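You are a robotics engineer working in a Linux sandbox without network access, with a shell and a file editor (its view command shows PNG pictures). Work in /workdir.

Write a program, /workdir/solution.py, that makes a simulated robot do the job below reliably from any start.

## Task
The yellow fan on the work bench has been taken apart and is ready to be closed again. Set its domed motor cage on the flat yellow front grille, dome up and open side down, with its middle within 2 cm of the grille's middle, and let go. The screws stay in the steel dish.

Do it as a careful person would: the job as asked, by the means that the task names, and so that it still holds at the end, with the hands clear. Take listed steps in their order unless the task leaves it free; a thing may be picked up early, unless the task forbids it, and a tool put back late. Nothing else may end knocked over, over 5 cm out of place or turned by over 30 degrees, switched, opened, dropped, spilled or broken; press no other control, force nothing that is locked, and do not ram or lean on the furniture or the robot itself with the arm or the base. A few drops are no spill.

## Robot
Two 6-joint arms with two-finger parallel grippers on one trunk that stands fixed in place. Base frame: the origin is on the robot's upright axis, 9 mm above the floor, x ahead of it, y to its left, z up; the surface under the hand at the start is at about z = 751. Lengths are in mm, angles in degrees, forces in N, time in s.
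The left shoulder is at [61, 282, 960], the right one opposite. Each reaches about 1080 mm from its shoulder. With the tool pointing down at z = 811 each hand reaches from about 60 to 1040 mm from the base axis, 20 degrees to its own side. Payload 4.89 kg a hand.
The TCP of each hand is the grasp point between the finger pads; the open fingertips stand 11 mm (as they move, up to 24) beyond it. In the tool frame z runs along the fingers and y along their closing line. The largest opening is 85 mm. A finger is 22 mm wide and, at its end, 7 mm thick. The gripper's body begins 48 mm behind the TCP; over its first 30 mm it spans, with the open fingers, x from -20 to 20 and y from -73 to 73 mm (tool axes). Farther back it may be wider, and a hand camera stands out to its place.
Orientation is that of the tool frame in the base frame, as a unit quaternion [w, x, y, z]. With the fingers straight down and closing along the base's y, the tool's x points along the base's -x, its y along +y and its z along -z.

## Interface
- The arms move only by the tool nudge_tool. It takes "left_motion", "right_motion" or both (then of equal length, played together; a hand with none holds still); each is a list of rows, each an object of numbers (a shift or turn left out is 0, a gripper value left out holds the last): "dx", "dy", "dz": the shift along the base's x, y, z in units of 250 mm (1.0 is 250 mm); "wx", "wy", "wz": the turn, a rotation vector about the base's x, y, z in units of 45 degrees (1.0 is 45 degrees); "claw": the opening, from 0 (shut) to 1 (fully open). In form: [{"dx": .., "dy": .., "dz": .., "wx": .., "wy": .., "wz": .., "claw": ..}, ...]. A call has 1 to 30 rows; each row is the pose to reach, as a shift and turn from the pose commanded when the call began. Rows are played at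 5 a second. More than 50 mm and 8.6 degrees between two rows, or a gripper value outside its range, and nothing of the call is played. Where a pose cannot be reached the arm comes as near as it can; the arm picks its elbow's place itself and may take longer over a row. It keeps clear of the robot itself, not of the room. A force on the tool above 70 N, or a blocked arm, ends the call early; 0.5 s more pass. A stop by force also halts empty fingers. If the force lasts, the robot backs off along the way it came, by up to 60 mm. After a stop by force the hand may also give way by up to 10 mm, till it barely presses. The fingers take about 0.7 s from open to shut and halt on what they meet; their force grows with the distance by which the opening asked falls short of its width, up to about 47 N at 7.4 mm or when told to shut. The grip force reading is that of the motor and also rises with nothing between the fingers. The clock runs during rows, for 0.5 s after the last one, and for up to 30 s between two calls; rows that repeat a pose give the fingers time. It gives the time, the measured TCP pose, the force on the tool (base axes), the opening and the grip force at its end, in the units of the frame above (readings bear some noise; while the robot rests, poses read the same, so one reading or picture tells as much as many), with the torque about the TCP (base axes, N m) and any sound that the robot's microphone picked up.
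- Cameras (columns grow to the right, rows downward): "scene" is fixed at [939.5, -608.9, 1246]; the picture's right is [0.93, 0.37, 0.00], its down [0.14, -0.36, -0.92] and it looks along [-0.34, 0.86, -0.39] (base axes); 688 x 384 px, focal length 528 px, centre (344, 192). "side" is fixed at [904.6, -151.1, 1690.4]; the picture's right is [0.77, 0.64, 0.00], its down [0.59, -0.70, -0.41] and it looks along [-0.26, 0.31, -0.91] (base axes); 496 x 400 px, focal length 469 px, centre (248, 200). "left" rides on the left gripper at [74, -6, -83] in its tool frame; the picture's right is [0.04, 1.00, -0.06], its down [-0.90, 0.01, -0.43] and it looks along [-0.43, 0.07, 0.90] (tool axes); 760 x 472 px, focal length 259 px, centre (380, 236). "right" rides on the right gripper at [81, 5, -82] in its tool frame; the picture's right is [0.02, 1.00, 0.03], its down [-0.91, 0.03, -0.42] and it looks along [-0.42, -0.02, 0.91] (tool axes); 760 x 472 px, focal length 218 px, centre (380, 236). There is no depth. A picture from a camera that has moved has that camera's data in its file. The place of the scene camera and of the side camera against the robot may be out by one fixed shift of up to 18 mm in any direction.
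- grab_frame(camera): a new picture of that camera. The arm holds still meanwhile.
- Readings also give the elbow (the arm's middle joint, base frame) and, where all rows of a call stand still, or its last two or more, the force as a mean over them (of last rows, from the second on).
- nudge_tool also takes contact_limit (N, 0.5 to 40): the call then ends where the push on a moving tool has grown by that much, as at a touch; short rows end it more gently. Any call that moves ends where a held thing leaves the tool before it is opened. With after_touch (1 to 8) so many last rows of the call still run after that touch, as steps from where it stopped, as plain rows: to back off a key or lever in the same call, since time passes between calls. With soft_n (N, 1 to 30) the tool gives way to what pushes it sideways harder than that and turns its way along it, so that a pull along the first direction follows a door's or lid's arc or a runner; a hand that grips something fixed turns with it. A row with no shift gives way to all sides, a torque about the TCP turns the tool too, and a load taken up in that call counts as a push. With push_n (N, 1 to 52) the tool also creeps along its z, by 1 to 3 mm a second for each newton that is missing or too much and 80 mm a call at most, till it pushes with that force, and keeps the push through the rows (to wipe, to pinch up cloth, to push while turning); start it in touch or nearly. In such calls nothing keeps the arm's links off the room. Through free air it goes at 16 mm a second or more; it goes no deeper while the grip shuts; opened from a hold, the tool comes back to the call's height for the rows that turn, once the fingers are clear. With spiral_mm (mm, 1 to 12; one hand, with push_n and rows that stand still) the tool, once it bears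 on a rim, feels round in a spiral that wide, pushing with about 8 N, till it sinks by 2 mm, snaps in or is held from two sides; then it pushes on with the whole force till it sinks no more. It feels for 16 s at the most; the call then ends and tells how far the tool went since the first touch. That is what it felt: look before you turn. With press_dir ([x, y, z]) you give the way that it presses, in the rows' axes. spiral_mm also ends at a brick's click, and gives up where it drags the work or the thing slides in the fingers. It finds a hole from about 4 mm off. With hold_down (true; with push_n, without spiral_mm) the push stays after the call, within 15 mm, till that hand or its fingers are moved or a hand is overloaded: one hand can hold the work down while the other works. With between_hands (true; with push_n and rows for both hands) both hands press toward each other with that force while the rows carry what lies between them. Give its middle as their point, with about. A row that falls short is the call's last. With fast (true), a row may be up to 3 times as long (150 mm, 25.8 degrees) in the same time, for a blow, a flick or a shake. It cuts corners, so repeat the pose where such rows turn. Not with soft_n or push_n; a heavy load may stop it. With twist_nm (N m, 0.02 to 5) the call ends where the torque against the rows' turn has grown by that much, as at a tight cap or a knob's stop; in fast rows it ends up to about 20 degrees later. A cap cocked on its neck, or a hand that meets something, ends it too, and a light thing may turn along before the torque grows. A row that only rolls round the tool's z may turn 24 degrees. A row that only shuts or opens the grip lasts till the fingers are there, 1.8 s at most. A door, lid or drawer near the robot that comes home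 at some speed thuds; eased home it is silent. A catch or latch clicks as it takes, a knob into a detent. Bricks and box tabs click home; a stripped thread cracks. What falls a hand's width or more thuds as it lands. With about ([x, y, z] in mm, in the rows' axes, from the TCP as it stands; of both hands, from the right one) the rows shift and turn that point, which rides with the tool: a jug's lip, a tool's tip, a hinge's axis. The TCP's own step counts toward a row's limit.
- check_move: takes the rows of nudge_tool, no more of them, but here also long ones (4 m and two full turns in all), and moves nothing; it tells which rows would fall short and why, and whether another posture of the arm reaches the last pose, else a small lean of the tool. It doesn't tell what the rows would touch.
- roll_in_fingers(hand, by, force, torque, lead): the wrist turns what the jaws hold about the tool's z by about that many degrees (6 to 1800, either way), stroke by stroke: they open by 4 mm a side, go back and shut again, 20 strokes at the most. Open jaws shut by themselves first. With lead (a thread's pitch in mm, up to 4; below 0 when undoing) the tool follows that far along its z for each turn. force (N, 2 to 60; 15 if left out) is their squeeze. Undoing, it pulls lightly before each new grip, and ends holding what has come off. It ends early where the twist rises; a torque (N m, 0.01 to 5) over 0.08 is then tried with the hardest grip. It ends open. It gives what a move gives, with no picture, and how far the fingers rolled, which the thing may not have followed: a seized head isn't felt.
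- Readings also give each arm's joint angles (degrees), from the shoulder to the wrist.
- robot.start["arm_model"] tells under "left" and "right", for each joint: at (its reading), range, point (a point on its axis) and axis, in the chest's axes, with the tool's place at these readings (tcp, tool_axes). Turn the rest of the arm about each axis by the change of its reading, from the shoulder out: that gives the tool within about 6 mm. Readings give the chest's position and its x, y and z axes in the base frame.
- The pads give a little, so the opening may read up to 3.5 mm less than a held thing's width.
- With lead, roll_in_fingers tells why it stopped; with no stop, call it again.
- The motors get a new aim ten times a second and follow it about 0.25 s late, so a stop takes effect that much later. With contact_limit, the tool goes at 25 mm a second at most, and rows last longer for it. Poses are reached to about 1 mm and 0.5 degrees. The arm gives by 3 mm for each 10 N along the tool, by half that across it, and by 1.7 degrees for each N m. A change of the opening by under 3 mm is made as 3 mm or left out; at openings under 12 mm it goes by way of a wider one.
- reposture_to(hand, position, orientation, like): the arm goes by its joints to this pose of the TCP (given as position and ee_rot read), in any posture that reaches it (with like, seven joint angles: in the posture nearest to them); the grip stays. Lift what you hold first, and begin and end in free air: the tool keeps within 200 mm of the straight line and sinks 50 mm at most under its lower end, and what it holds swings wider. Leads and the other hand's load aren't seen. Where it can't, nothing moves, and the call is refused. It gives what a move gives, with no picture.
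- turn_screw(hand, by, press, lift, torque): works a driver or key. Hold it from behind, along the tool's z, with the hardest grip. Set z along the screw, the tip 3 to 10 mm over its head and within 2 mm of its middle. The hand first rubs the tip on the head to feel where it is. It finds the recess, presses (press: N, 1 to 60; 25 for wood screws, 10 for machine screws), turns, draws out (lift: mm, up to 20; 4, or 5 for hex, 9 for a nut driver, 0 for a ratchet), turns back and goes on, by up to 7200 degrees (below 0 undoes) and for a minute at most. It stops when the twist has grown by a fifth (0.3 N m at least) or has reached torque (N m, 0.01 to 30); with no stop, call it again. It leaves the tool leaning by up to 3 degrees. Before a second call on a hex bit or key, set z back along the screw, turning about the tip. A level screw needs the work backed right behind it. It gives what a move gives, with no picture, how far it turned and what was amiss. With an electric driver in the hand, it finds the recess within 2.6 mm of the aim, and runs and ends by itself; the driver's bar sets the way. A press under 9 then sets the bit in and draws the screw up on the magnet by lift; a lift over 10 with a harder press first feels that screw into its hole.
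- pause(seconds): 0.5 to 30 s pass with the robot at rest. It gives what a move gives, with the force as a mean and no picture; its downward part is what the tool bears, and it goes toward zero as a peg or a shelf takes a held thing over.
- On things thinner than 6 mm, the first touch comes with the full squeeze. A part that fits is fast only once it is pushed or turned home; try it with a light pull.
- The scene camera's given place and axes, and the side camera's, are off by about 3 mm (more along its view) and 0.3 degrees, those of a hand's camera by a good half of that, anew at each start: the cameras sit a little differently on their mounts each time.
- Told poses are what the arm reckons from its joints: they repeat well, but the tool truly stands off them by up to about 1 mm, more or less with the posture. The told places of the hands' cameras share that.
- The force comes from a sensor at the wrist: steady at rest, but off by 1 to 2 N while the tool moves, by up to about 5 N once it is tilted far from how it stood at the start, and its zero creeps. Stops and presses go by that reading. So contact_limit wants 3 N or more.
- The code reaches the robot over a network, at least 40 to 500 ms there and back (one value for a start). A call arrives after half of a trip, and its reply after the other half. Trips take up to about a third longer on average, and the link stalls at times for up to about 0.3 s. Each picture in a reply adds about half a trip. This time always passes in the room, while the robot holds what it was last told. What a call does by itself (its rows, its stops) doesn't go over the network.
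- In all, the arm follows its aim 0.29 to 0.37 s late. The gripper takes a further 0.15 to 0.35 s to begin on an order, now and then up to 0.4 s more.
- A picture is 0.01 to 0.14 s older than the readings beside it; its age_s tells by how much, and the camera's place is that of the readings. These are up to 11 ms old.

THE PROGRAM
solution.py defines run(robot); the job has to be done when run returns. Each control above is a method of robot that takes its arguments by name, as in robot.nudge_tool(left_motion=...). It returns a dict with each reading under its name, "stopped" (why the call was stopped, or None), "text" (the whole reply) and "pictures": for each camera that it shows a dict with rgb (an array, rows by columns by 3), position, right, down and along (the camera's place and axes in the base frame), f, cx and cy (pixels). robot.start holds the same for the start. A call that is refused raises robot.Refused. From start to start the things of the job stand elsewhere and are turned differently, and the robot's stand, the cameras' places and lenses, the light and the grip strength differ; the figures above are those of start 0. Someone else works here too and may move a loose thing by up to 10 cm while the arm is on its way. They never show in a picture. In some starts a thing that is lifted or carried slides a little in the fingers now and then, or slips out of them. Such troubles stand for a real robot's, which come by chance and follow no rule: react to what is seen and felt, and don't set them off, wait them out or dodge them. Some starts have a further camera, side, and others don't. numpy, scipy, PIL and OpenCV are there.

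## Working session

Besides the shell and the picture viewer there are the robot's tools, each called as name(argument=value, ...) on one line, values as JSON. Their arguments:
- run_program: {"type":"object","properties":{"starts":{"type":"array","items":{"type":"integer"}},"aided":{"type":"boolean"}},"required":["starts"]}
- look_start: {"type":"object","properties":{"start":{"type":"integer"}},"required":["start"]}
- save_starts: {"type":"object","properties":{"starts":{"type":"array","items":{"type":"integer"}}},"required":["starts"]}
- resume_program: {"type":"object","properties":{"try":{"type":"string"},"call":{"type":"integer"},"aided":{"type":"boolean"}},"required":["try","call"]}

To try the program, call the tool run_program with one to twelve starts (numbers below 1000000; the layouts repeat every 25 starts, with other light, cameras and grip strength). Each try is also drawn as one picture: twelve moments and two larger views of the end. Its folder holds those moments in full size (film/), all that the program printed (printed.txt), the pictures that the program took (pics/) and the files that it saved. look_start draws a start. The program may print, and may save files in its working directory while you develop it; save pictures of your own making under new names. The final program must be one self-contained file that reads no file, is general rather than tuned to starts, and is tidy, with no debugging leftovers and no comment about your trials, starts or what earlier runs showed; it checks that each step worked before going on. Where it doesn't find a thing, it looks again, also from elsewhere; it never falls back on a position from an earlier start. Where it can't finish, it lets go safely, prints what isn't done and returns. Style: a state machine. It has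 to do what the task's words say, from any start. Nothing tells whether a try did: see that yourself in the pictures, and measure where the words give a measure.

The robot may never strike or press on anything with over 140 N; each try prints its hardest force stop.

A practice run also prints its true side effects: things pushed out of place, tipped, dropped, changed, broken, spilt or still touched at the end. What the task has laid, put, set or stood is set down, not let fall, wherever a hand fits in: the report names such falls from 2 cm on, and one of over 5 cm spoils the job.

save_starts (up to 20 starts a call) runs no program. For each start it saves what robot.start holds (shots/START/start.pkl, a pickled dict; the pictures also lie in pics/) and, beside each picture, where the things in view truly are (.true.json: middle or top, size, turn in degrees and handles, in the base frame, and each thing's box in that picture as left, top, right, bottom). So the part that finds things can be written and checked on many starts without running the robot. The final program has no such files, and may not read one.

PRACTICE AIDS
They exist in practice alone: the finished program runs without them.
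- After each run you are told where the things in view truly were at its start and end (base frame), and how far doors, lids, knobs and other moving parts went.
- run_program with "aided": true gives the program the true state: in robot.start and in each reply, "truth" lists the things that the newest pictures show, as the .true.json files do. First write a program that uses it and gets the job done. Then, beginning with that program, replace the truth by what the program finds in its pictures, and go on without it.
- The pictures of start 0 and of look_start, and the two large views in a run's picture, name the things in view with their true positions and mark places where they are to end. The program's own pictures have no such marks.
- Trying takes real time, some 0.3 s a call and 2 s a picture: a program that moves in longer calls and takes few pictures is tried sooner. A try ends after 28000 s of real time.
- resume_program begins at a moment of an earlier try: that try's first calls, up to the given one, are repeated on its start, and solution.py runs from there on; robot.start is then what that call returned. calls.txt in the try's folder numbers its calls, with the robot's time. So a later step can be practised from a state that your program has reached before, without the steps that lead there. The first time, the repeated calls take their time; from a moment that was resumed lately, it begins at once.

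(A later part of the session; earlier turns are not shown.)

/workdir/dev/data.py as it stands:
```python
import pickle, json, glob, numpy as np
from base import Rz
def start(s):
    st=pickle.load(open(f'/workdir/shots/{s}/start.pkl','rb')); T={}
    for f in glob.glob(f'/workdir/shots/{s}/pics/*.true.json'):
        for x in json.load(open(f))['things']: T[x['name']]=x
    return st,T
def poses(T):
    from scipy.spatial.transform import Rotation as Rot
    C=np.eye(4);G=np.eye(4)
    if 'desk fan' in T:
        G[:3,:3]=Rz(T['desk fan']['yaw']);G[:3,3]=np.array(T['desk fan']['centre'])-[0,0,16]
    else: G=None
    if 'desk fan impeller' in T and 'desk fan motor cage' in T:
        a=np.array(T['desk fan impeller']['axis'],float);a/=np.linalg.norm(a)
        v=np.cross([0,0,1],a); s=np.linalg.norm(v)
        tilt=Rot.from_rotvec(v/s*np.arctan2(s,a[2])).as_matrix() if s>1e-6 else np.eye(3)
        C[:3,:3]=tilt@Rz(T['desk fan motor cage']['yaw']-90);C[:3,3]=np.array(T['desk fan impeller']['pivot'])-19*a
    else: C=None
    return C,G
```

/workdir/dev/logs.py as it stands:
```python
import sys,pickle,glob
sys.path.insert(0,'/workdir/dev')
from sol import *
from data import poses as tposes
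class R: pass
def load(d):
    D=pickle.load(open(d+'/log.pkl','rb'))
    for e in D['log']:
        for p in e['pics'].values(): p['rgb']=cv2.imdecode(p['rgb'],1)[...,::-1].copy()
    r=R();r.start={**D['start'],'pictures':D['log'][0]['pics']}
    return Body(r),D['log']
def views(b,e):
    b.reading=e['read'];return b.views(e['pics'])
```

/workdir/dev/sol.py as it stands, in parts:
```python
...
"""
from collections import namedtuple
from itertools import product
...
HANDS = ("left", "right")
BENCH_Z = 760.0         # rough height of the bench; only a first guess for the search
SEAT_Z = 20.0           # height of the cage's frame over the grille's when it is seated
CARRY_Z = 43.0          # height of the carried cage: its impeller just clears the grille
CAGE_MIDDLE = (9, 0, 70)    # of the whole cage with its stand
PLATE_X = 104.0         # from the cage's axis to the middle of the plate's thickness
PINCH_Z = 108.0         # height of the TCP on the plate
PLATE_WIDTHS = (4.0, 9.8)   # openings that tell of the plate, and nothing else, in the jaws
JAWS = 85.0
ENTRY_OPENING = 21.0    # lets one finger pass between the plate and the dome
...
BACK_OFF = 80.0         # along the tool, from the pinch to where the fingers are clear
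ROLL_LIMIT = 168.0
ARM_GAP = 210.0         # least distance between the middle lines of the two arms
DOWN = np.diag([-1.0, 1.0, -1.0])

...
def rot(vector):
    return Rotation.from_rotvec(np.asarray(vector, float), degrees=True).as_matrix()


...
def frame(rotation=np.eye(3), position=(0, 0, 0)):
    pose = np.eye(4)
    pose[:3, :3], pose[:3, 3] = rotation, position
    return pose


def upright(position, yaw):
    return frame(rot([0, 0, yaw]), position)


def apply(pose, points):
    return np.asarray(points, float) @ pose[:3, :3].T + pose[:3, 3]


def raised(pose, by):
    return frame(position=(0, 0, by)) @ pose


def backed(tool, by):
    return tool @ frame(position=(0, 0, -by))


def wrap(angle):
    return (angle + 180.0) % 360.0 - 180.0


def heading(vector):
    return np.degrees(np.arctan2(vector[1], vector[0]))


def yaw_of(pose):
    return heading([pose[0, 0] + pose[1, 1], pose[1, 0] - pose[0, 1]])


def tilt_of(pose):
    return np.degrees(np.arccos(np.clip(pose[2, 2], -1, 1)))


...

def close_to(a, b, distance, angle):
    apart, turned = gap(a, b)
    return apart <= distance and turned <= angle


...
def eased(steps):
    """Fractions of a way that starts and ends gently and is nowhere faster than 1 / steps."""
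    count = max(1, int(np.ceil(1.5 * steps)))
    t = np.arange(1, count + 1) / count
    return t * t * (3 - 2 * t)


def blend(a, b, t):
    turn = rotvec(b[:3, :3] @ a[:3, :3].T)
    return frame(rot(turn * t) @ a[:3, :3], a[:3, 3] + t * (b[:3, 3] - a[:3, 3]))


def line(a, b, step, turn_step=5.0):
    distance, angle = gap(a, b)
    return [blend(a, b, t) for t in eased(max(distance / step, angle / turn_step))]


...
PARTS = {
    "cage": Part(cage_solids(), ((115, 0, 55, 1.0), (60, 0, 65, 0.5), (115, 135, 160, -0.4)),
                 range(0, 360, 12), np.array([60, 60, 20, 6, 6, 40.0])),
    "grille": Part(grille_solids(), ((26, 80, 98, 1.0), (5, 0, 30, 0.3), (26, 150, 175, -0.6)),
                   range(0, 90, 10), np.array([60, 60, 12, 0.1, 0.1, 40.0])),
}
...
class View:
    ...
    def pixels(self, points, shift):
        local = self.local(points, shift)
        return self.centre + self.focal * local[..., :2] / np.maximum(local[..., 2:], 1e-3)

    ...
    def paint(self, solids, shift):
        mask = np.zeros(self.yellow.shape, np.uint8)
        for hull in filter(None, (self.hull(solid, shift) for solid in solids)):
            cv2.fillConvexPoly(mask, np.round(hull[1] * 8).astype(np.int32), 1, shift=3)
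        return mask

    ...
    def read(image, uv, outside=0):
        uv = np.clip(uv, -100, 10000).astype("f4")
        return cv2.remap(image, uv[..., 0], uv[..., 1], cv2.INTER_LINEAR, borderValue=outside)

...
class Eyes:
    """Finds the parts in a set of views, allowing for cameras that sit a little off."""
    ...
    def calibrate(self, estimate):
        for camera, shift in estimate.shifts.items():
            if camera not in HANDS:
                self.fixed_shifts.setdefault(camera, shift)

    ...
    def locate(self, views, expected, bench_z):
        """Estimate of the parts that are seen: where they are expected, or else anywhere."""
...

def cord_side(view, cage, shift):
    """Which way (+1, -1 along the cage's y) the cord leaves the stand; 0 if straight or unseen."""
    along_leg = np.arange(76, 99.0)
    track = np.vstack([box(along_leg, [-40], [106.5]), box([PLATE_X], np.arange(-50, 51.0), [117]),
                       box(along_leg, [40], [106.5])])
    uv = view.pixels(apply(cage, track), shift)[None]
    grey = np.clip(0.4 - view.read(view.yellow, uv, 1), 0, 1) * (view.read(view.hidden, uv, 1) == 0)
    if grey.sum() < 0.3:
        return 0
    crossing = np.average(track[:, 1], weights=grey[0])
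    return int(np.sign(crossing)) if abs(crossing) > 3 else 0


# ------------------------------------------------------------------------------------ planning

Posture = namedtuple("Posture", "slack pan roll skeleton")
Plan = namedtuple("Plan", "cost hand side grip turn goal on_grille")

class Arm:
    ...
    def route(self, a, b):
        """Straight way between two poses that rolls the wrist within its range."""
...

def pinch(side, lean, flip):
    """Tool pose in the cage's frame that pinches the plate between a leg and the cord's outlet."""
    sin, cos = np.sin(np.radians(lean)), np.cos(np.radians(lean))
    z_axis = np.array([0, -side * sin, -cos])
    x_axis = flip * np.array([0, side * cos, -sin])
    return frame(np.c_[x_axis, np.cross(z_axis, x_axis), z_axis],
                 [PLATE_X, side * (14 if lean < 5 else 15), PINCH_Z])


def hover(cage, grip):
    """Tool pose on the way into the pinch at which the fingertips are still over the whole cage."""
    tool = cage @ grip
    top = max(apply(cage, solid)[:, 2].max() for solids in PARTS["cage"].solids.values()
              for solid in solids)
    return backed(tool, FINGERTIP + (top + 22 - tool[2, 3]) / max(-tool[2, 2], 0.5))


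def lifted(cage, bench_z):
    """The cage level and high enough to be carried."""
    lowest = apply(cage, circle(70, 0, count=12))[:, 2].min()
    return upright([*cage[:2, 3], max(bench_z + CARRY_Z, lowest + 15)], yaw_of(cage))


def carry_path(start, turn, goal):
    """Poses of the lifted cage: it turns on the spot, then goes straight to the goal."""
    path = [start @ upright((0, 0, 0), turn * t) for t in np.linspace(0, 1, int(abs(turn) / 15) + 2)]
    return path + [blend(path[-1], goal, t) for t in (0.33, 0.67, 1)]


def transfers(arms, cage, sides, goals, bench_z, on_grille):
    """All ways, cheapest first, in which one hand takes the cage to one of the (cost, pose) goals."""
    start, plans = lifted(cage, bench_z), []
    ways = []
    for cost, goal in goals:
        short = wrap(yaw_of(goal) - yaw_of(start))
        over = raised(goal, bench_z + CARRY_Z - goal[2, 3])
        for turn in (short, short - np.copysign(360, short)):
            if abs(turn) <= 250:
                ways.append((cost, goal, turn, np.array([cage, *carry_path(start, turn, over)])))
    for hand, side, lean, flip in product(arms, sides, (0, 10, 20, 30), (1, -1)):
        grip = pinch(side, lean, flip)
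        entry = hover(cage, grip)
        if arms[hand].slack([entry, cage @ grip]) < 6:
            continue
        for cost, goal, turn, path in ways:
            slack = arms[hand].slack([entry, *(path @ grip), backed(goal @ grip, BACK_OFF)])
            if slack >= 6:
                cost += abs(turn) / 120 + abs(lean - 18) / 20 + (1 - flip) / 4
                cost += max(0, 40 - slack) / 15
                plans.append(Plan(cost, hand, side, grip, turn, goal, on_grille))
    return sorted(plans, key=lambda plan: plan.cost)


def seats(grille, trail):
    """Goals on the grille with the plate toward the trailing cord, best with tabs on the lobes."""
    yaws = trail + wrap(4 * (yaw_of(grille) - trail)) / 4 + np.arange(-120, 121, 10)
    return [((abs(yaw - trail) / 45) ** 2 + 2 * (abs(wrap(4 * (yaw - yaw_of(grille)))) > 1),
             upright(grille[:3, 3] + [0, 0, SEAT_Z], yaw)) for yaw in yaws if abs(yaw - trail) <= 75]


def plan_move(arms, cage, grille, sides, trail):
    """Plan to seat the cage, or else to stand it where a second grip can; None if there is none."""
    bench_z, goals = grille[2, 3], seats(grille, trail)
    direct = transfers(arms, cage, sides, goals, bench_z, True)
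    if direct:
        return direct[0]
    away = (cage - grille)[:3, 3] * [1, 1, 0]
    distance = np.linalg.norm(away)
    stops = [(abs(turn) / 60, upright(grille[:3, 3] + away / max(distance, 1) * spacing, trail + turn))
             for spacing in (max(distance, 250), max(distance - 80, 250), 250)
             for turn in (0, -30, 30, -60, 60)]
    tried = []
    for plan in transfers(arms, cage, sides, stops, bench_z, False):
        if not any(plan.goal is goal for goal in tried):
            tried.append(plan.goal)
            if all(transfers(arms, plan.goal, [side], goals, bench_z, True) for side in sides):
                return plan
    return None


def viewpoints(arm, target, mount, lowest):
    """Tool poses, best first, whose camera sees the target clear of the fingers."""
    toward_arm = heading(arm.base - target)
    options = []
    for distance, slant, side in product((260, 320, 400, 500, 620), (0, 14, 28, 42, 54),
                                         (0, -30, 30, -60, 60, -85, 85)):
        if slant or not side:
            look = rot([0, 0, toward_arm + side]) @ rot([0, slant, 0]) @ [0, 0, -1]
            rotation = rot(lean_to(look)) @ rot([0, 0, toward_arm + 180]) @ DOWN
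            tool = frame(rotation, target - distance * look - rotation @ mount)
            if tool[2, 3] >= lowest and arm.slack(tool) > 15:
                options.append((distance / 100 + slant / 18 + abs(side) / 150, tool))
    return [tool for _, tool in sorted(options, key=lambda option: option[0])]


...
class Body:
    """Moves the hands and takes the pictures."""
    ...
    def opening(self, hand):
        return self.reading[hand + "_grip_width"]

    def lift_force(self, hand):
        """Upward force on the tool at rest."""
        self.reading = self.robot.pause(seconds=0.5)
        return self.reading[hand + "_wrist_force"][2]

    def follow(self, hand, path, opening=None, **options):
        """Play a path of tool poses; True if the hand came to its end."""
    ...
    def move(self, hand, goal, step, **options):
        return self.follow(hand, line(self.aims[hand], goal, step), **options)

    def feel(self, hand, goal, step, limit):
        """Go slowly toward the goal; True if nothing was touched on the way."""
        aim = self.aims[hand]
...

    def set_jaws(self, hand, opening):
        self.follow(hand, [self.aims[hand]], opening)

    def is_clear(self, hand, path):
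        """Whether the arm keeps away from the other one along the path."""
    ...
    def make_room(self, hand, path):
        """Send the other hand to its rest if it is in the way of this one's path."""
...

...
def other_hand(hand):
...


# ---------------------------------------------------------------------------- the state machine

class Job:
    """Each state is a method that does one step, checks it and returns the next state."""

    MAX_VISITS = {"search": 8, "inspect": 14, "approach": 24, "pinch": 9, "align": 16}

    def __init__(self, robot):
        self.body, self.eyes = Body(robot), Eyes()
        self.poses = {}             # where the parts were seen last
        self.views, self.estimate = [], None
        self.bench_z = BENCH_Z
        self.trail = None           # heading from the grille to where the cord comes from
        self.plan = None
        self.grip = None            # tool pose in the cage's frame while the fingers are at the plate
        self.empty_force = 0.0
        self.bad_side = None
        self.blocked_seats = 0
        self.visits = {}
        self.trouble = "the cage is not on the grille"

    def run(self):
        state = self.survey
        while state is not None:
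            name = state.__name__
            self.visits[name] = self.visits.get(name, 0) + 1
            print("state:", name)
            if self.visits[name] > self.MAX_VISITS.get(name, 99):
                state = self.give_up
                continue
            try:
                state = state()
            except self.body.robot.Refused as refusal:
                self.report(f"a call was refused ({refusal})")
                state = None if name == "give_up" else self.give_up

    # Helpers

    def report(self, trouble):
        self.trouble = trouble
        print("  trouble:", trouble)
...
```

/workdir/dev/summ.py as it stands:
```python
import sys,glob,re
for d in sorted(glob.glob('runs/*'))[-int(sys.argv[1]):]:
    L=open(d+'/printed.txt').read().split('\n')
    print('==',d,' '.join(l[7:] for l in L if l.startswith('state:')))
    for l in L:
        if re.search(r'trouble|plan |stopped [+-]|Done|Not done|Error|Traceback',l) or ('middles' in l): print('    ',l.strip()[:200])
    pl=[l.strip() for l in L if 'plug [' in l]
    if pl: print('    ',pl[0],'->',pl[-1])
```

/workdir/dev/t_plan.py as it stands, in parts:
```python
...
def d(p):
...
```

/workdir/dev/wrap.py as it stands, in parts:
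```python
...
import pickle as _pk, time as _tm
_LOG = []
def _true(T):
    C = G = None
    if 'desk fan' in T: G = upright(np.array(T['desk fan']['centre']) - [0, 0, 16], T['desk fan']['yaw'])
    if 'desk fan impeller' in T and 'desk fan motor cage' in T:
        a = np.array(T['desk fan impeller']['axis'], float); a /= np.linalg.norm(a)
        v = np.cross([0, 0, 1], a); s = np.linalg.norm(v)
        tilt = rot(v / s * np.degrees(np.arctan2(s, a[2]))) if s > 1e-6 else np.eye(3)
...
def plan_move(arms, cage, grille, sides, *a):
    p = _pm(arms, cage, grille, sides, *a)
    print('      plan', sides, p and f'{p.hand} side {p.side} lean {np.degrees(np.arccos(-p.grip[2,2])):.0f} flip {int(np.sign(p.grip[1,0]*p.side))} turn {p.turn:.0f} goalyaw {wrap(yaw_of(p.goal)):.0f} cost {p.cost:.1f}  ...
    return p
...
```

```bash
cd /workdir && cp dev/sol.py dev/sol_v1.py && python - <<'E'
s=open('dev/sol.py').read()
def rep(a,b,n=1):
    global s
    assert s.count(a)==n,(s.count(a),a)
    s=s.replace(a,b)
def between(a,b,new):
    global s
    i=s.index(a);j=s.index(b,i)
    s=s[:i]+new+s[j:]

rep('''CARRY_Z = 43.0          # height of the carried cage: its impeller just clears the grille
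''','''CARRY_Z = 43.0          # height of the carried cage: its impeller just clears the grille
CROSS_Z = 58.0          # its height over the grille's rim, with room to slide in the fingers
APART = 260.0           # distance at which the cage stands on the bench clear of the grille
''')
rep('''PLATE_WIDTHS =''','''CORD_Z = 125.0          # height at which the cord arches over the plate
PLATE_WIDTHS =''')
rep('''def close_to(a, b''','''def level_distance(a, b):
    return np.linalg.norm((a - b)[:2, 3])


def close_to(a, b''')

between('def cord_side(','# ------------------------------------------------------------------------------------ planning','''def cord_span(view, cage, shift):
    """Least and greatest y of the cord where it shows grey against the cage's yellow stand."""
    x, y = np.meshgrid(np.arange(89, 110, 0.5), np.arange(-48, 48.1, 0.5))
    uv = view.pixels(apply(cage, np.dstack([x, y, np.full(x.shape, CORD_Z)])), shift)
    stand = view.paint([apply(cage, solid) for solid in PARTS["cage"].solids["stand"]], shift)
    stand = view.read(cv2.erode(stand, np.ones((7, 7))) & ~view.hidden, uv) > 0
    if stand.any():
        yellow = view.read(view.yellow, uv)
        crossed = (stand & (yellow < 0.5 * np.median(yellow[stand]))).sum(1) >= 3
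        if crossed.any():
            return np.array([y[crossed].min(), y[crossed].max()])
    return STRAIGHT_CORD


''')
rep('''DOWN = np.diag''','''STRAIGHT_CORD = np.array([-3.0, 3.0])
DOWN = np.diag''')

between('def pinch(side, lean, flip):','def hover(','''def pinches(cord):
    """Tool poses in the cage's frame that pinch the plate between a leg and the cord's outlet."""
    for side, lean, flip in product((1, -1), (0, 10, 20, 30), (1, -1)):
        sin, cos = np.sin(np.radians(lean)), np.cos(np.radians(lean))
        z_axis = np.array([0, -side * sin, -cos])
        x_axis = flip * np.array([0, side * cos, -sin])
        grip = frame(np.c_[x_axis, np.cross(z_axis, x_axis), z_axis], [PLATE_X, side * 15, PINCH_Z])
        clearance = 15 + ((CORD_Z - PINCH_Z) * sin - 11) / cos - max(side * cord)
        cost = abs(lean - 18) / 20 + (1 - flip) / 4 + max(0, 12 - clearance) / 8
        yield Pinch(cost, side, grip, clearance)


''')
rep('''Plan = namedtuple(''','''Pinch = namedtuple("Pinch", "cost side grip cord_clearance")
Plan = namedtuple(''')
between('def transfers(','def seats(','''def transfers(arms, cage, holds, goals, bench_z, on_grille):
    """All ways, cheapest first, in which one hand takes the cage to one of the (cost, pose) goals."""
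    start, ways, plans = lifted(cage, bench_z), [], []
    for cost, goal in goals:
        short = wrap(yaw_of(goal) - yaw_of(start))
        over = raised(goal, bench_z + CARRY_Z - goal[2, 3])
        for turn in (short, short - np.copysign(360, short)):
            if abs(turn) <= 250:
                ways.append((cost, goal, turn, np.array([cage, *carry_path(start, turn, over)])))
    for hand, hold in product(arms, holds):
        entry = hover(cage, hold.grip)
        if arms[hand].slack([entry, cage @ hold.grip]) < 6:
            continue
        for cost, goal, turn, path in ways:
            slack = arms[hand].slack([entry, *(path @ hold.grip), backed(goal @ hold.grip, BACK_OFF)])
            if slack >= 6:
                cost += hold.cost + abs(turn) / 120 + max(0, 40 - slack) / 15
                plans.append(Plan(cost, hand, hold.side, hold.grip, turn, goal, on_grille))
    return sorted(plans, key=lambda plan: plan.cost)


''')
between('def plan_move(','def viewpoints(','''def beside(grille, cage, spacing, yaw):
    """Pose on the bench at this distance from the grille, on the cage's side of it."""
    away = rot([0, 0, heading((cage - grille)[:3, 3])]) @ [max(spacing, APART), 0, 0]
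    return upright(grille[:3, 3] + away, yaw)


def plan_move(arms, cage, grille, holds, trail):
    """Plan to seat the cage, or else to stand it where a second grip can; None if there is none."""
    bench_z, goals = grille[2, 3], seats(grille, trail)
    direct = transfers(arms, cage, holds, goals, bench_z, True)
    if direct:
        return direct[0]
    distance = level_distance(cage, grille)
    stops = [(abs(turn) / 60, beside(grille, cage, spacing, trail + turn))
             for spacing in (distance, distance - 80, APART) for turn in (0, -30, 30, -60, 60)]
    next_holds = [[hold for hold in pinches(STRAIGHT_CORD) if hold.side == side] for side in (1, -1)]
    tried = []
    for plan in transfers(arms, cage, holds, stops, bench_z, False):
        if not any(plan.goal is goal for goal in tried):
            tried.append(plan.goal)
            if all(transfers(arms, plan.goal, some, goals, bench_z, True) for some in next_holds):
                return plan
    return None


''')

i=s.index('# ---------------------------------------------------------------------------- the state machine')
s=s[:i]+'''# ---------------------------------------------------------------------------- the state machine

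class Job:
    """Each state is a method that does one step, checks it and returns the next state."""

    MAX_VISITS = {"search": 8, "inspect": 16, "approach": 24, "pinch": 10, "carry": 40, "align": 30}

    def __init__(self, robot):
        self.body, self.eyes = Body(robot), Eyes()
        self.poses = {}             # where the parts were seen last
        self.views, self.estimate = [], None
        self.bench_z = BENCH_Z
        self.trail = None           # heading from the grille to where the cord comes from
        self.plan = None
        self.grip = None            # tool pose in the cage's frame while the fingers are at the plate
        self.empty_force = 0.0
        self.bad_side = None        # side of the plate on which the last pinch failed
        self.regrips = 0
        self.visits = Counter()
        self.trouble = "the cage is not on the grille"

    def run(self):
        state = self.survey
        while state is not None:
            name = state.__name__
            self.visits[name] += 1
            print("state:", name)
            if self.visits[name] > self.MAX_VISITS.get(name, 99):
                state = self.give_up
                continue
            try:
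                state = state()
            except self.body.robot.Refused as refusal:
                self.report(f"a call was refused ({refusal})")
                state = None if name == "give_up" else self.give_up

    # Helpers

    def report(self, trouble):
        self.trouble = trouble
        print("  trouble:", trouble)

    def look(self, pictures=None):
        """Update the parts' poses from new pictures; gives the names of those that were seen."""
        self.views = self.body.views(pictures)
        self.estimate = self.eyes.locate(self.views, self.poses, self.bench_z)
        self.poses.update(self.estimate.poses)
        if "grille" in self.estimate.poses:
            self.bench_z = self.poses["grille"][2, 3]
        return set(self.estimate.poses)

    def look_at_load(self):
        """Look, and take from that how the cage now sits in the fingers."""
        self.poses["cage"] = self.held_cage()
        seen = self.look()
        if "cage" in seen and self.holds_plate():
            self.grip = np.linalg.inv(self.poses["cage"]) @ self.body.tool(self.plan.hand)
        return seen

    def held_cage(self):
        return self.body.tool(self.plan.hand) @ np.linalg.inv(self.grip)

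    def holds_plate(self):
        return self.grip is not None and PLATE_WIDTHS[0] <= self.body.opening(self.plan.hand) < 14

    def safe_height(self):
        """Lowest TCP height at which a hand may pass over the cage."""
        return (self.poses["cage"][2, 3] if "cage" in self.poses else self.bench_z) + 205

    def watch(self, hand, name):
        middle = apply(self.poses[name], [45, 0, 90] if name == "cage" else [0, 0, 40])
        return self.body.watch(hand, middle, self.safe_height())

    def cage_watcher(self):
        """The hand that is at the cage already, or else the one whose arm is better placed for it."""
        cage, grille = self.poses["cage"], self.poses["grille"]
        if self.plan and level_distance(self.body.tool(self.plan.hand), cage) < 220:
            return self.plan.hand
        bases = {hand: frame(position=arm.base) for hand, arm in self.body.arms.items()}
        return min(HANDS, key=lambda hand: level_distance(bases[hand], cage)
                   + level_distance(bases[other_hand(hand)], grille) / 2)

    def is_seated(self):
        """Whether the cage, as it was seen last, stands level and centred on the grille."""
        cage, grille = self.poses["cage"], self.poses["grille"]
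        rim, middle = apply(cage, [[0, 0, 12], CAGE_MIDDLE]) - grille[:3, 3]
        off_axis, off_middle, height = np.hypot(*rim[:2]), np.hypot(*middle[:2]), rim[2] - 12 - SEAT_Z
        print(f"  the middles are {off_middle:.1f} mm apart, the axes {off_axis:.1f} mm; the cage is "
              f"{height:+.1f} mm over its seat and tilted by {tilt_of(cage):.1f} degrees")
        return off_middle < 16.5 and off_axis < 8 and -12 < height < 6 and tilt_of(cage) < 5

    def goal(self):
        """The planned goal, following the grille if that is where it is."""
        if not self.plan.on_grille:
            return self.plan.goal
        grille = self.poses["grille"]
        skew = wrap(4 * (yaw_of(grille) - yaw_of(self.plan.goal))) / 4
        return upright(grille[:3, 3] + [0, 0, SEAT_Z], yaw_of(self.plan.goal) + skew * (abs(skew) < 4))

    def aloft(self, cage):
        """The cage level and at the height at which it is carried there."""
        height = np.interp(level_distance(cage, self.poses["grille"]), [165, 215], [CROSS_Z, CARRY_Z])
        return upright([*cage[:2, 3], self.bench_z + height], yaw_of(cage))

    def reaches(self, goal):
        """Whether the hand, gripping as it does now, can set the cage down there and back off."""
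        cage = self.held_cage()
        path = [self.aloft(blend(cage, goal, t)) @ self.grip for t in np.linspace(0, 1, 6)]
        return self.body.arms[self.plan.hand].slack(path + [backed(goal @ self.grip, BACK_OFF)]) >= 1

    def head_for_bench(self, reason):
        """Change the plan: stand the cage beside the grille, to take it anew."""
        self.report(reason)
        cage, grille = self.held_cage(), self.poses["grille"]
        goal = beside(grille, cage, level_distance(cage, grille), yaw_of(cage))
        if level_distance(cage, grille) < 60:
            goal = beside(grille, self.body.tool(self.plan.hand), APART, yaw_of(cage))
        self.plan = self.plan._replace(goal=goal, on_grille=False)
        return self.carry

    def carry_along(self, cage_path):
        """Take the held cage along these poses; True if it came there, still held."""
        tools = [pose @ self.grip for pose in cage_path]
        self.body.make_room(self.plan.hand, tools)
        aim = self.body.aims[self.plan.hand]
        if not close_to(aim, tools[0], 8, 3):
            tools = line(aim, tools[0], 10, 3) + tools[1:]
        return self.body.follow(self.plan.hand, tools) and self.holds_plate()

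    def carry_failed(self):
        if self.holds_plate():
            self.report("the arm could not carry the cage as planned")
            return self.put_down
        self.report("the cage left the fingers")
        cage = self.held_cage()
        self.poses["cage"] = upright([*cage[:2, 3], self.bench_z], yaw_of(cage))
        return self.release

    def slides_off(self, start):
        """Back off from a pose at the plate; if a load comes along, go back there and say so."""
        hand = self.plan.hand
        self.body.move(hand, start, 8)
        unloaded = self.body.lift_force(hand)
        for distance, limit in ((BACK_OFF / 2, 2.4), (BACK_OFF, 3.2)):
            self.body.move(hand, backed(start, distance), 12)
            if unloaded - self.body.lift_force(hand) > limit:
                self.report("the cord hangs on the fingers")
                self.body.move(hand, start, 8)
                return False
        return True

    # States

    def survey(self):
        """Find both parts in the pictures of the start."""
        seen = self.look(self.body.robot.start["pictures"])
        return self.inspect if seen == set(PARTS) else self.search

    def search(self):
        """Look over the bench from other places."""
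        self.report("the cage or the grille is not to be seen")
        spots = ((780, 120), (650, 380), (900, 0), (650, -120))
        x, y = spots[(self.visits["search"] - 1) % len(spots)]
        for hand, sideways in zip(HANDS, (120, -220)):
            self.body.watch(hand, np.array([x, y + sideways, self.bench_z]), self.bench_z + 340)
        return self.inspect if self.look() == set(PARTS) else self.search

    def inspect(self):
        """See both parts from close by, and decide whether anything is left to do."""
        cage, hand = self.poses["cage"], self.cage_watcher()
        self.body.make_room(hand, [frame(DOWN, cage[:3, 3] + [60, 0, 250])])
        self.watch(hand, "cage")
        self.watch(other_hand(hand), "grille")
        if self.look() != set(PARTS):
            return self.search
        if not close_to(cage, self.poses["cage"], 40, 30):
            return self.inspect
        self.eyes.calibrate(self.estimate)
        if self.is_seated():
            return self.finish
        self.trouble = "the cage is not seated on the grille"
        return self.choose

    def choose(self):
        """Pick the hand, a pinch clear of the cord and the heading that the cage is to end with."""
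        cage, grille = self.poses["cage"], self.poses["grille"]
        if tilt_of(cage) > 35:
            self.report("the cage has fallen over")
            return self.give_up
        if self.trail is None:
            self.trail = heading((cage - grille)[:3, 3])
        view = min((view for view in self.views if view.camera in HANDS),
                   key=lambda view: level_distance(frame(position=view.eye), cage))
        every = list(pinches(cord_span(view, cage, self.estimate.shifts[view.camera])))
        clear = [hold for hold in every if hold.cord_clearance >= 2]
        for holds in ([hold for hold in clear if hold.side != self.bad_side], clear, every):
            self.plan = plan_move(self.body.arms, cage, grille, holds, self.trail)
            if self.plan:
                return self.approach
        self.report("no hand reaches both the cage's plate and the grille")
        return self.give_up

    def approach(self):
        """Bring the fingers over the plate, and see that the parts are still where they were."""
        hand, cage, grille = self.plan.hand, self.poses["cage"], self.poses["grille"]
        path = self.body.arms[hand].route(self.body.aims[hand], hover(cage, self.plan.grip))
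        self.body.make_room(hand, path)
        if not self.body.follow(hand, path, ENTRY_OPENING):
            self.report("the hand did not get over the plate")
            return self.inspect
        if ("cage" not in self.look() or not close_to(cage, self.poses["cage"], 12, 8)
                or level_distance(grille, self.poses["grille"]) > 15):
            self.report("a part is no longer where it was")
            return self.inspect
        return self.pinch

    def pinch(self):
        """Slide the fingers down either side of the plate and shut them."""
        hand, cage = self.plan.hand, self.poses["cage"]
        self.grip, self.bad_side = self.plan.grip, self.plan.side
        self.body.move(hand, hover(cage, self.grip), 10)
        self.empty_force = self.body.lift_force(hand)
        if not self.body.feel(hand, cage @ self.grip, 4, 6):
            self.report("the fingers met something on their way to the plate")
            return self.withdraw
        self.body.set_jaws(hand, 0)
        if not PLATE_WIDTHS[0] <= self.body.opening(hand) <= PLATE_WIDTHS[1]:
            self.report(f"the jaws stand at {self.body.opening(hand)} mm, which is not the plate")
            return self.release
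        self.bad_side = None
        return self.lift

    def lift(self):
        """Raise the cage, and check that it came along."""
        cage = self.held_cage()
        if not self.carry_along(line(cage, lifted(cage, self.bench_z), 10, 2.5)):
            return self.carry_failed()
        weight = self.empty_force - self.body.lift_force(self.plan.hand)
        seen = self.look_at_load()
        if not self.holds_plate():
            return self.carry_failed()
        if "cage" not in seen and weight < 2:
            self.report("the cage is not hanging in the fingers")
            return self.put_down
        return self.turn

    def turn(self):
        """Turn the cage on the spot until the cord will trail behind it."""
        start = self.aloft(self.held_cage())
        turn = self.plan.turn + wrap(yaw_of(self.goal()) - yaw_of(start) - self.plan.turn)
        if not self.carry_along([start @ upright((0, 0, 0), turn * t) for t in eased(abs(turn) / 7)]):
            return self.carry_failed()
        return self.carry

    def carry(self):
        """See how the cage hangs and where the grille is, then go a stretch toward the goal."""
        self.look_at_load()
        if not self.holds_plate():
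            return self.carry_failed()
        cage, grille = self.held_cage(), self.poses["grille"]
        if self.plan.on_grille:
            if self.grip[2, 3] > PINCH_Z + 14 and level_distance(cage, grille) > 200 and self.regrips < 2:
                self.regrips += 1
                return self.head_for_bench("the cage has slid far down in the fingers")
            if not self.reaches(self.goal()):
                goals = [seat for seat in seats(grille, self.trail) if self.reaches(seat[1])]
                if not goals:
                    return self.head_for_bench("the grille is out of reach with this grip")
                self.plan = self.plan._replace(goal=min(goals, key=lambda seat: seat[0])[1])
        distance = level_distance(cage, self.goal())
        stretch = np.clip(distance - 215, 115, 170)
        end = self.goal() if distance <= stretch else blend(cage, self.goal(), stretch / distance)
        if not self.carry_along([self.aloft(pose) for pose in [cage, *line(cage, end, 22)]]):
            return self.carry_failed()
        if distance > stretch:
            return self.carry
        return self.align if self.plan.on_grille else self.put_down

    def align(self):
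        """Bring the cage level and centred just over the grille as both are seen now."""
        self.watch(other_hand(self.plan.hand), "grille")
        seen = self.look_at_load()
        if not self.holds_plate():
            return self.carry_failed()
        if seen != set(PARTS):
            return self.head_for_bench("the cage and the grille are not both to be seen")
        cage, over = self.held_cage(), raised(self.goal(), CARRY_Z - SEAT_Z)
        if level_distance(cage, over) > 25:
            return self.carry
        if level_distance(cage, over) < 2 and close_to(cage, over, 8, 1.5):
            return self.lower
        if not self.carry_along(line(cage, over, 10, 2.5)):
            return self.carry_failed()
        return self.align

    def lower(self):
        """Lower the cage until it meets the grille, and see that it has gone into its seat."""
        touched = not self.body.feel(self.plan.hand, raised(self.goal(), -10) @ self.grip, 1.6, 5)
        self.look_at_load()
        if not self.holds_plate() or touched and (self.is_seated() or self.visits["lower"] % 3 == 0):
            return self.release
        self.report("the cage did not come to rest in its seat")
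        cage = self.held_cage()
        if not self.carry_along(line(cage, raised(cage, self.bench_z + CARRY_Z - cage[2, 3]), 8)):
            return self.carry_failed()
        return self.align

    def put_down(self):
        """Lower the cage where it is until something bears it."""
        cage = self.held_cage()
        below = upright([*cage[:2, 3], self.bench_z - 10], yaw_of(cage))
        self.body.feel(self.plan.hand, below @ self.grip, 2.5, 5)
        self.poses["cage"] = self.held_cage()
        return self.release

    def release(self):
        """Open the fingers a little, mostly away from the dome."""
        hand = self.plan.hand
        loose = frame(position=2.5 * self.held_cage()[:3, 0]) @ self.body.aims[hand]
        self.body.follow(hand, [self.body.aims[hand], loose], max(self.body.opening(hand) + 7, 15))
        return self.withdraw

    def withdraw(self):
        """Draw the fingers off the plate; if the cord hangs on them, slip out from under it."""
        tool = self.body.aims[self.plan.hand]
        lean = -self.plan.side * 55 - (180 - tilt_of(self.grip)) * -self.plan.side
        flat = frame(rot(lean * self.held_cage()[:3, 0]) @ tool[:3, :3], backed(tool, 12)[:3, 3])
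        self.grip = None
        return self.inspect if self.slides_off(tool) or self.slides_off(flat) else self.give_up

    def finish(self):
        print("Done: the motor cage is seated on the grille and the hands are clear.")

    def give_up(self):
        """Set down whatever is held, take the hand away and say what is left."""
        print("Not done: the motor cage is not known to be seated on the grille;", self.trouble)
        if self.holds_plate():
            self.put_down()
        if self.grip is not None:
            self.release()
            self.withdraw()


def run(robot):
    Job(robot).run()
'''
rep('from collections import namedtuple','from collections import Counter, namedtuple')
rep('''        self.follow(hand, [self.aims[hand]], opening)
''','''        self.follow(hand, [self.aims[hand]], opening)
        self.reading = self.robot.pause(seconds=0.5)
''')
rep('''        lean = -self.plan.side * 55 - (180 - tilt_of(self.grip)) * -self.plan.side
''','''        lean = self.plan.side * (180 - tilt_of(self.grip) - FLAT_LEAN)
''')
rep('''ROLL_LIMIT =''','''FLAT_LEAN = 55.0        # lean of the fingers at which a cord that hangs on them slides off
ROLL_LIMIT =''')
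open('dev/sol.py','w').write(s)

w=open('dev/wrap.py').read()
w=w.replace("_LOG = []","_LOG = []\n_TR = open('trace.txt', 'w')\nimport builtins as _bi\ndef print(*a):\n    _bi.print(*a, file=_TR, flush=True)\n    t = ' '.join(map(str, a))\n    if t.startswith(('Done', 'Not done', '  trouble')): _bi.print(t[:100])")
w=w.replace("print('      plan', sides,","print('      plan', sorted({h.side for h in sides}), round(min([h.cord_clearance for h in sides if p and h.grip is p.grip] or [99]), 1),")
open('dev/wrap.py','w').write(w)
t=open('dev/summ.py').read().replace('printed.txt','trace.txt');open('dev/summ.py','w').write(t)
E
export OMP_NUM_THREADS=1 OPENBLAS_NUM_THREADS=1
cat > dev/t_cord2.py <<'E'
from logs import *
from t_plan import d as desc
for d in sys.argv[1:]:
    b,L=load(d);e=L[1];V=views(b,e);C=e['est']['poses']['cage'];G=e['est']['poses']['grille']
    v=min((v for v in V if v.camera in HANDS),key=lambda v:np.linalg.norm((v.eye-C[:3,3])[:2]))
    sp=cord_span(v,C,e['est']['shifts'][v.camera])
    holds=[h for h in pinches(sp) if h.cord_clearance>=2]
    print(d,sp,desc(plan_move(b.arms,C,G,holds,heading((C-G)[:3,3]))))
for h in pinches(STRAIGHT_CORD):
    lean=h.side*(180-tilt_of(h.grip)-FLAT_LEAN)
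    print(h.side,round(h.cord_clearance,1),round(h.cost,2),h.grip[:3,2].round(2),(rot(lean*np.array([1,0,0]))@h.grip[:3,2]).round(2))
E
python dev/t_cord2.py runs/007_start{1,2,3,4,5,6,7,8,9,10} runs/004_start0
```

```text
runs/007_start1 [0.5 6.5] left  side -1 lean 30 flip  1 turn  -85 goalyaw -129 cost 2.8 
runs/007_start2 [ 0. 13.] left  side -1 lean 20 flip  1 turn   80 goalyaw -135 cost 1.1 
runs/007_start3 [-3.5  2. ] right side -1 lean 20 flip  1 turn -118 goalyaw -133 cost 1.9 
runs/007_start4 [-1.5 41.5] left  side -1 lean 20 flip  1 turn  -45 goalyaw -129 cost 1.1 
runs/007_start5 [1.5 7.5] left  side -1 lean 20 flip  1 turn  -75 goalyaw -133 cost 1.3 
runs/007_start6 [-41.5  -1. ] right side  1 lean 20 flip  1 turn  125 goalyaw -179 cost 4.0 
runs/007_start7 [-2.   2.5] right side -1 lean 30 flip  1 turn -172 goalyaw -141 cost 3.4 
runs/007_start8 [ 2.5 18. ] left  side -1 lean 20 flip  1 turn   96 goalyaw -130 cost 0.9 
runs/007_start9 [-3.  3.] right side -1 lean 30 flip  1 turn -122 goalyaw -131 cost 3.4 
runs/007_start10 [-3.   2.5] right side -1 lean 30 flip  1 turn -112 goalyaw -140 cost 3.3 
runs/004_start0 [-1.  11.5] left  side -1 lean 20 flip  1 turn   -8 goalyaw -128 cost 0.6 
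1 1.0 2.28 [ 0. -0. -1.] [ 0.   -0.82 -0.57]
1 1.0 2.78 [ 0. -0. -1.] [ 0.   -0.82 -0.57]
1 3.8 1.42 [ 0.   -0.17 -0.98] [ 0.   -0.82 -0.57]
1 3.8 1.92 [ 0.   -0.17 -0.98] [ 0.   -0.82 -0.57]
1 6.5 0.79 [ 0.   -0.34 -0.94] [ 0.   -0.82 -0.57]
1 6.5 1.29 [ 0.   -0.34 -0.94] [ 0.   -0.82 -0.57]
1 9.1 0.96 [ 0.   -0.5  -0.87] [ 0.   -0.82 -0.57]
1 9.1 1.46 [ 0.   -0.5  -0.87] [ 0.   -0.82 -0.57]
-1 1.0 2.28 [ 0.  0. -1.] [ 0.    0.82 -0.57]
-1 1.0 2.78 [ 0.  0. -1.] [ 0.    0.82 -0.57]
-1 3.8 1.42 [ 0.    0.17 -0.98] [ 0.    0.82 -0.57]
-1 3.8 1.92 [ 0.    0.17 -0.98] [ 0.    0.82 -0.57]
-1 6.5 0.79 [ 0.    0.34 -0.94] [ 0.    0.82 -0.57]
-1 6.5 1.29 [ 0.    0.34 -0.94] [ 0.    0.82 -0.57]
-1 9.1 0.96 [ 0.    0.5  -0.87] [ 0.    0.82 -0.57]
-1 9.1 1.46 [ 0.    0.5  -0.87] [ 0.    0.82 -0.57]
```

```bash
cd /workdir && for s in 3 4 9 10; do echo == $s; awk '/state: approach/,/state: turn/' runs/007_start$s/printed.txt | grep -v plug | head -16 | cut -c1-150; done
```

```text
== 3
state: approach
      #7 nudge t=12.8 right n=14 p=[800.0, -160.0, 941.6] F=[0.7, 0.0, 0.6] T=[-0.04, 0.09, 0.03] w=20.8 roll=-70.3  
      see cage (710.6 -92.8 758.3 yaw -15.0 tilt 0.3) 0.79 err [-0.4  0.2  0.3] 0.0 true tilt 0.0 cpu 0.5
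      see grille (922.7 62.3 757.9 yaw 46.9 tilt 0.3) 0.94 err [-0.3  0.3 -0.1] -0.1 true tilt 0.0 cpu 0.5
state: pinch
      #12 nudge t=15.2 right n=1 p=[799.8, -159.7, 940.8] F=[0.9, 0.3, 0.8] T=[-0.1, 0.14, 0.04] w=20.8 roll=-70.3  
      #13 pause t=16.3 right n=0 p=[799.8, -159.8, 940.7] F=[0.9, 0.5, 0.7] T=[-0.12, 0.13, 0.04] w=20.8 roll=-70.3  
      #14 nudge t=21.1 right n=20 p=[806.6, -133.4, 867.5] F=[1.1, 0.2, 0.8] T=[-0.08, 0.05, 0.01] w=20.8 roll=-68.2  
      #15 nudge t=22.5 right n=1 p=[806.5, -133.5, 867.3] F=[-0.2, 0.6, 0.3] T=[-0.09, 0.1, 0.05] w=8.1 roll=-68.3  
      #16 pause t=23.7 right n=0 p=[806.5, -133.4, 867.3] F=[-0.2, 0.5, 0.2] T=[-0.03, 0.11, 0.05] w=8.1 roll=-68.3  
state: lift
      #17 nudge t=26.2 right n=7 p=[806.5, -133.8, 908.8] F=[0.6, 0.2, -4.1] T=[-0.2, -0.26, 0.02] w=8.1 roll=-68.2  
      #18 pause t=27.4 right n=0 p=[806.4, -134.0, 908.7] F=[0.6, 0.5, -4.0] T=[-0.24, -0.27, 0.01] w=8.1 roll=-68.3  
      see cage (710.6 -86.6 799.2 yaw -15.1 tilt 0.5) 0.81 err [-0.6  0.4  0.2] -0.1 true tilt 0.6 cpu 0.5
      see grille (922.7 62.5 757.5 yaw 46.9 tilt 0.3) 0.94 err [-0.3  0.5 -0.5] -0.1 true tilt 0.0 cpu 0.5
state: turn
== 4
state: approach
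      #7 nudge t=15.7 right n=22 p=[396.6, -514.2, 1108.1] F=[0.4, 0.3, 0.5] T=[-0.05, 0.09, 0.01] w=85.1 roll=-38.9  
      #8 nudge t=17.1 right n=2 p=[390.2, -524.7, 1109.9] F=[-0.4, 0.3, 0.2] T=[-0.06, -0.02, 0.01] w=85.1 roll=-40.6  
      #9 nudge t=21.1 left n=15 p=[655.4, -82.4, 936.2] F=[-0.2, 1.4, 0.0] T=[-0.18, -0.01, -0.06] w=20.9 roll=39.0  
      see cage (684.0 26.8 752.7 yaw -83.2 tilt 0.3) 0.88 err [-2.   2.8 -0.3] -0.2 true tilt 0.0 cpu 0.5
      see grille (912.0 192.9 752.4 yaw 51.1 tilt 0.2) 0.9 err [-1.   1.9 -0.6] 0.1 true tilt 0.0 cpu 0.5
state: pinch
      #14 nudge t=24.5 left n=1 p=[655.3, -81.4, 935.2] F=[0.5, 0.8, 0.6] T=[-0.08, 0.11, -0.03] w=20.9 roll=38.9  
      #15 pause t=25.9 left n=0 p=[655.2, -81.5, 935.2] F=[0.4, 0.7, 0.2] T=[-0.07, 0.07, -0.03] w=20.9 roll=38.9  
      #16 nudge t=30.8 left n=20 p=[681.8, -78.3, 860.8] F=[0.1, -0.1, 1.2] T=[-0.08, 0.03, -0.02] w=20.9 roll=37.5  
      #17 nudge t=32.6 left n=1 p=[681.8, -78.6, 860.7] F=[0.2, 1.0, -0.1] T=[-0.19, 0.07, -0.03] w=7.9 roll=38.0  
      #18 pause t=34.0 left n=0 p=[681.8, -78.6, 860.7] F=[-0.1, 0.9, 0.2] T=[-0.17, 0.05, -0.02] w=7.9 roll=38.0  
state: lift
      #19 nudge t=36.3 left n=7 p=[681.6, -79.1, 903.4] F=[-0.1, 1.1, -4.6] T=[-0.52, 0.02, -0.05] w=7.9 roll=38.1  
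      #20 pause t=37.6 left n=0 p=[681.6, -79.1, 903.4] F=[0.0, 1.0, -4.5] T=[-0.51, 0.01, -0.05] w=7.9 roll=38.1  
      see cage (689.1 28.3 794.2 yaw -83.2 tilt 0.8) 0.78 err [-1.9  3.5 -0.8] -0.2 true tilt 0.6 cpu 0.6
== 9
state: approach
      #7 nudge t=12.7 right n=17 p=[731.6, -193.3, 943.4] F=[-1.2, -1.1, -0.2] T=[0.16, -0.15, -0.1] w=20.8 roll=-81.8  
      see cage (638.7 -120.8 761.7 yaw -9.6 tilt 0.2) 0.85 err [ 0.7  0.2 -1.3] 0.4 true tilt 0.0 cpu 0.5
      see grille (937.1 110.9 762.1 yaw 48.7 tilt 0.1) 0.93 err [ 0.1  0.9 -0.9] -0.3 true tilt 0.0 cpu 0.5
state: pinch
      #12 nudge t=15.3 right n=1 p=[731.5, -192.9, 942.4] F=[-1.5, -1.3, -0.2] T=[0.18, -0.2, -0.13] w=20.8 roll=-81.8  
      #13 pause t=16.5 right n=0 p=[731.5, -192.9, 942.4] F=[-1.6, -1.2, 0.0] T=[0.17, -0.2, -0.13] w=20.8 roll=-81.8  
      #14 nudge t=21.6 right n=21 p=[738.1, -153.1, 869.9] F=[-1.2, -1.9, -0.2] T=[0.26, -0.15, -0.1] w=20.8 roll=-77.8  
      #15 nudge t=23.3 right n=1 p=[737.9, -153.1, 870.0] F=[-1.5, -1.7, -0.3] T=[0.24, -0.11, -0.08] w=7.9 roll=-77.8  
      #16 pause t=24.5 right n=0 p=[737.9, -153.1, 870.0] F=[-1.7, -1.7, -0.4] T=[0.27, -0.12, -0.09] w=7.9 roll=-77.8  
state: lift
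      #17 nudge t=26.8 right n=7 p=[738.6, -152.8, 912.8] F=[-1.3, -1.4, -4.7] T=[0.09, -0.51, -0.13] w=7.9 roll=-77.7  
      #18 pause t=27.9 right n=0 p=[738.7, -152.7, 912.9] F=[-1.4, -1.6, -5.0] T=[0.13, -0.54, -0.14] w=7.9 roll=-77.7  
      see cage (638.7 -116.2 804.4 yaw -9.3 tilt 0.7) 0.84 err [-1.5 -0.2 -0.6] -0.3 true tilt 0.6 cpu 0.4
      see grille (937.5 111.0 761.9 yaw 48.7 tilt 0.1) 0.93 err [ 0.5  1.  -1.1] -0.3 true tilt 0.0 cpu 0.4
state: turn
== 10
state: approach
      #7 nudge t=13.4 right n=14 p=[760.9, -196.1, 932.5] F=[-0.5, 1.2, 2.4] T=[-0.25, 0.02, -0.04] w=21.2 roll=-60.5  
      see cage (695.1 -97.5 751.9 yaw -27.8 tilt 0.1) 0.88 err [-0.9  1.5 -0.1] 0.2 true tilt 0.0 cpu 0.4
      see grille (944.0 66.5 751.8 yaw 40.4 tilt 0.1) 0.94 err [-1.   1.5 -0.2] 0.4 true tilt 0.0 cpu 0.4
state: pinch
      #12 nudge t=15.9 right n=1 p=[760.7, -195.5, 932.2] F=[-1.0, 1.1, 2.6] T=[-0.26, -0.02, -0.07] w=21.2 roll=-60.3  
      #13 pause t=17.0 right n=0 p=[760.7, -195.6, 932.2] F=[-0.9, 1.2, 2.4] T=[-0.27, -0.02, -0.06] w=21.2 roll=-60.3  
      #14 nudge t=22.1 right n=21 p=[780.4, -158.6, 861.3] F=[0.1, -0.4, 4.4] T=[-0.14, -0.07, -0.08] w=21.2 roll=-56.9  
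      #15 nudge t=23.7 right n=1 p=[780.1, -158.6, 860.0] F=[-0.9, 1.1, 2.4] T=[-0.21, 0.08, -0.05] w=8.1 roll=-56.8  
      #16 pause t=24.9 right n=0 p=[780.2, -158.6, 859.9] F=[-1.1, 1.3, 2.2] T=[-0.21, 0.08, -0.04] w=8.1 roll=-56.8  
state: lift
      #17 nudge t=27.1 right n=7 p=[780.2, -158.2, 903.2] F=[-1.1, 1.0, -3.2] T=[-0.42, -0.41, -0.11] w=8.1 roll=-56.8  
      #18 pause t=28.3 right n=0 p=[780.2, -158.2, 903.1] F=[-0.9, 0.9, -3.4] T=[-0.37, -0.39, -0.09] w=8.1 roll=-56.8  
      see cage (698.1 -88.4 793.5 yaw -27.7 tilt 0.8) 0.92 err [-1.1  1.6  0.5] 0.3 true tilt 0.6 cpu 1.0
      see grille (944.3 66.5 751.3 yaw 40.4 tilt 0.1) 0.94 err [-0.7  1.5 -0.7] 0.4 true tilt 0.0 cpu 1.0
state: turn
```

```bash
cd /workdir && cat dev/sol.py dev/wrap.py > solution.py && python -c "import solution" && rm -f trace.txt
```

```text
(no output)
```

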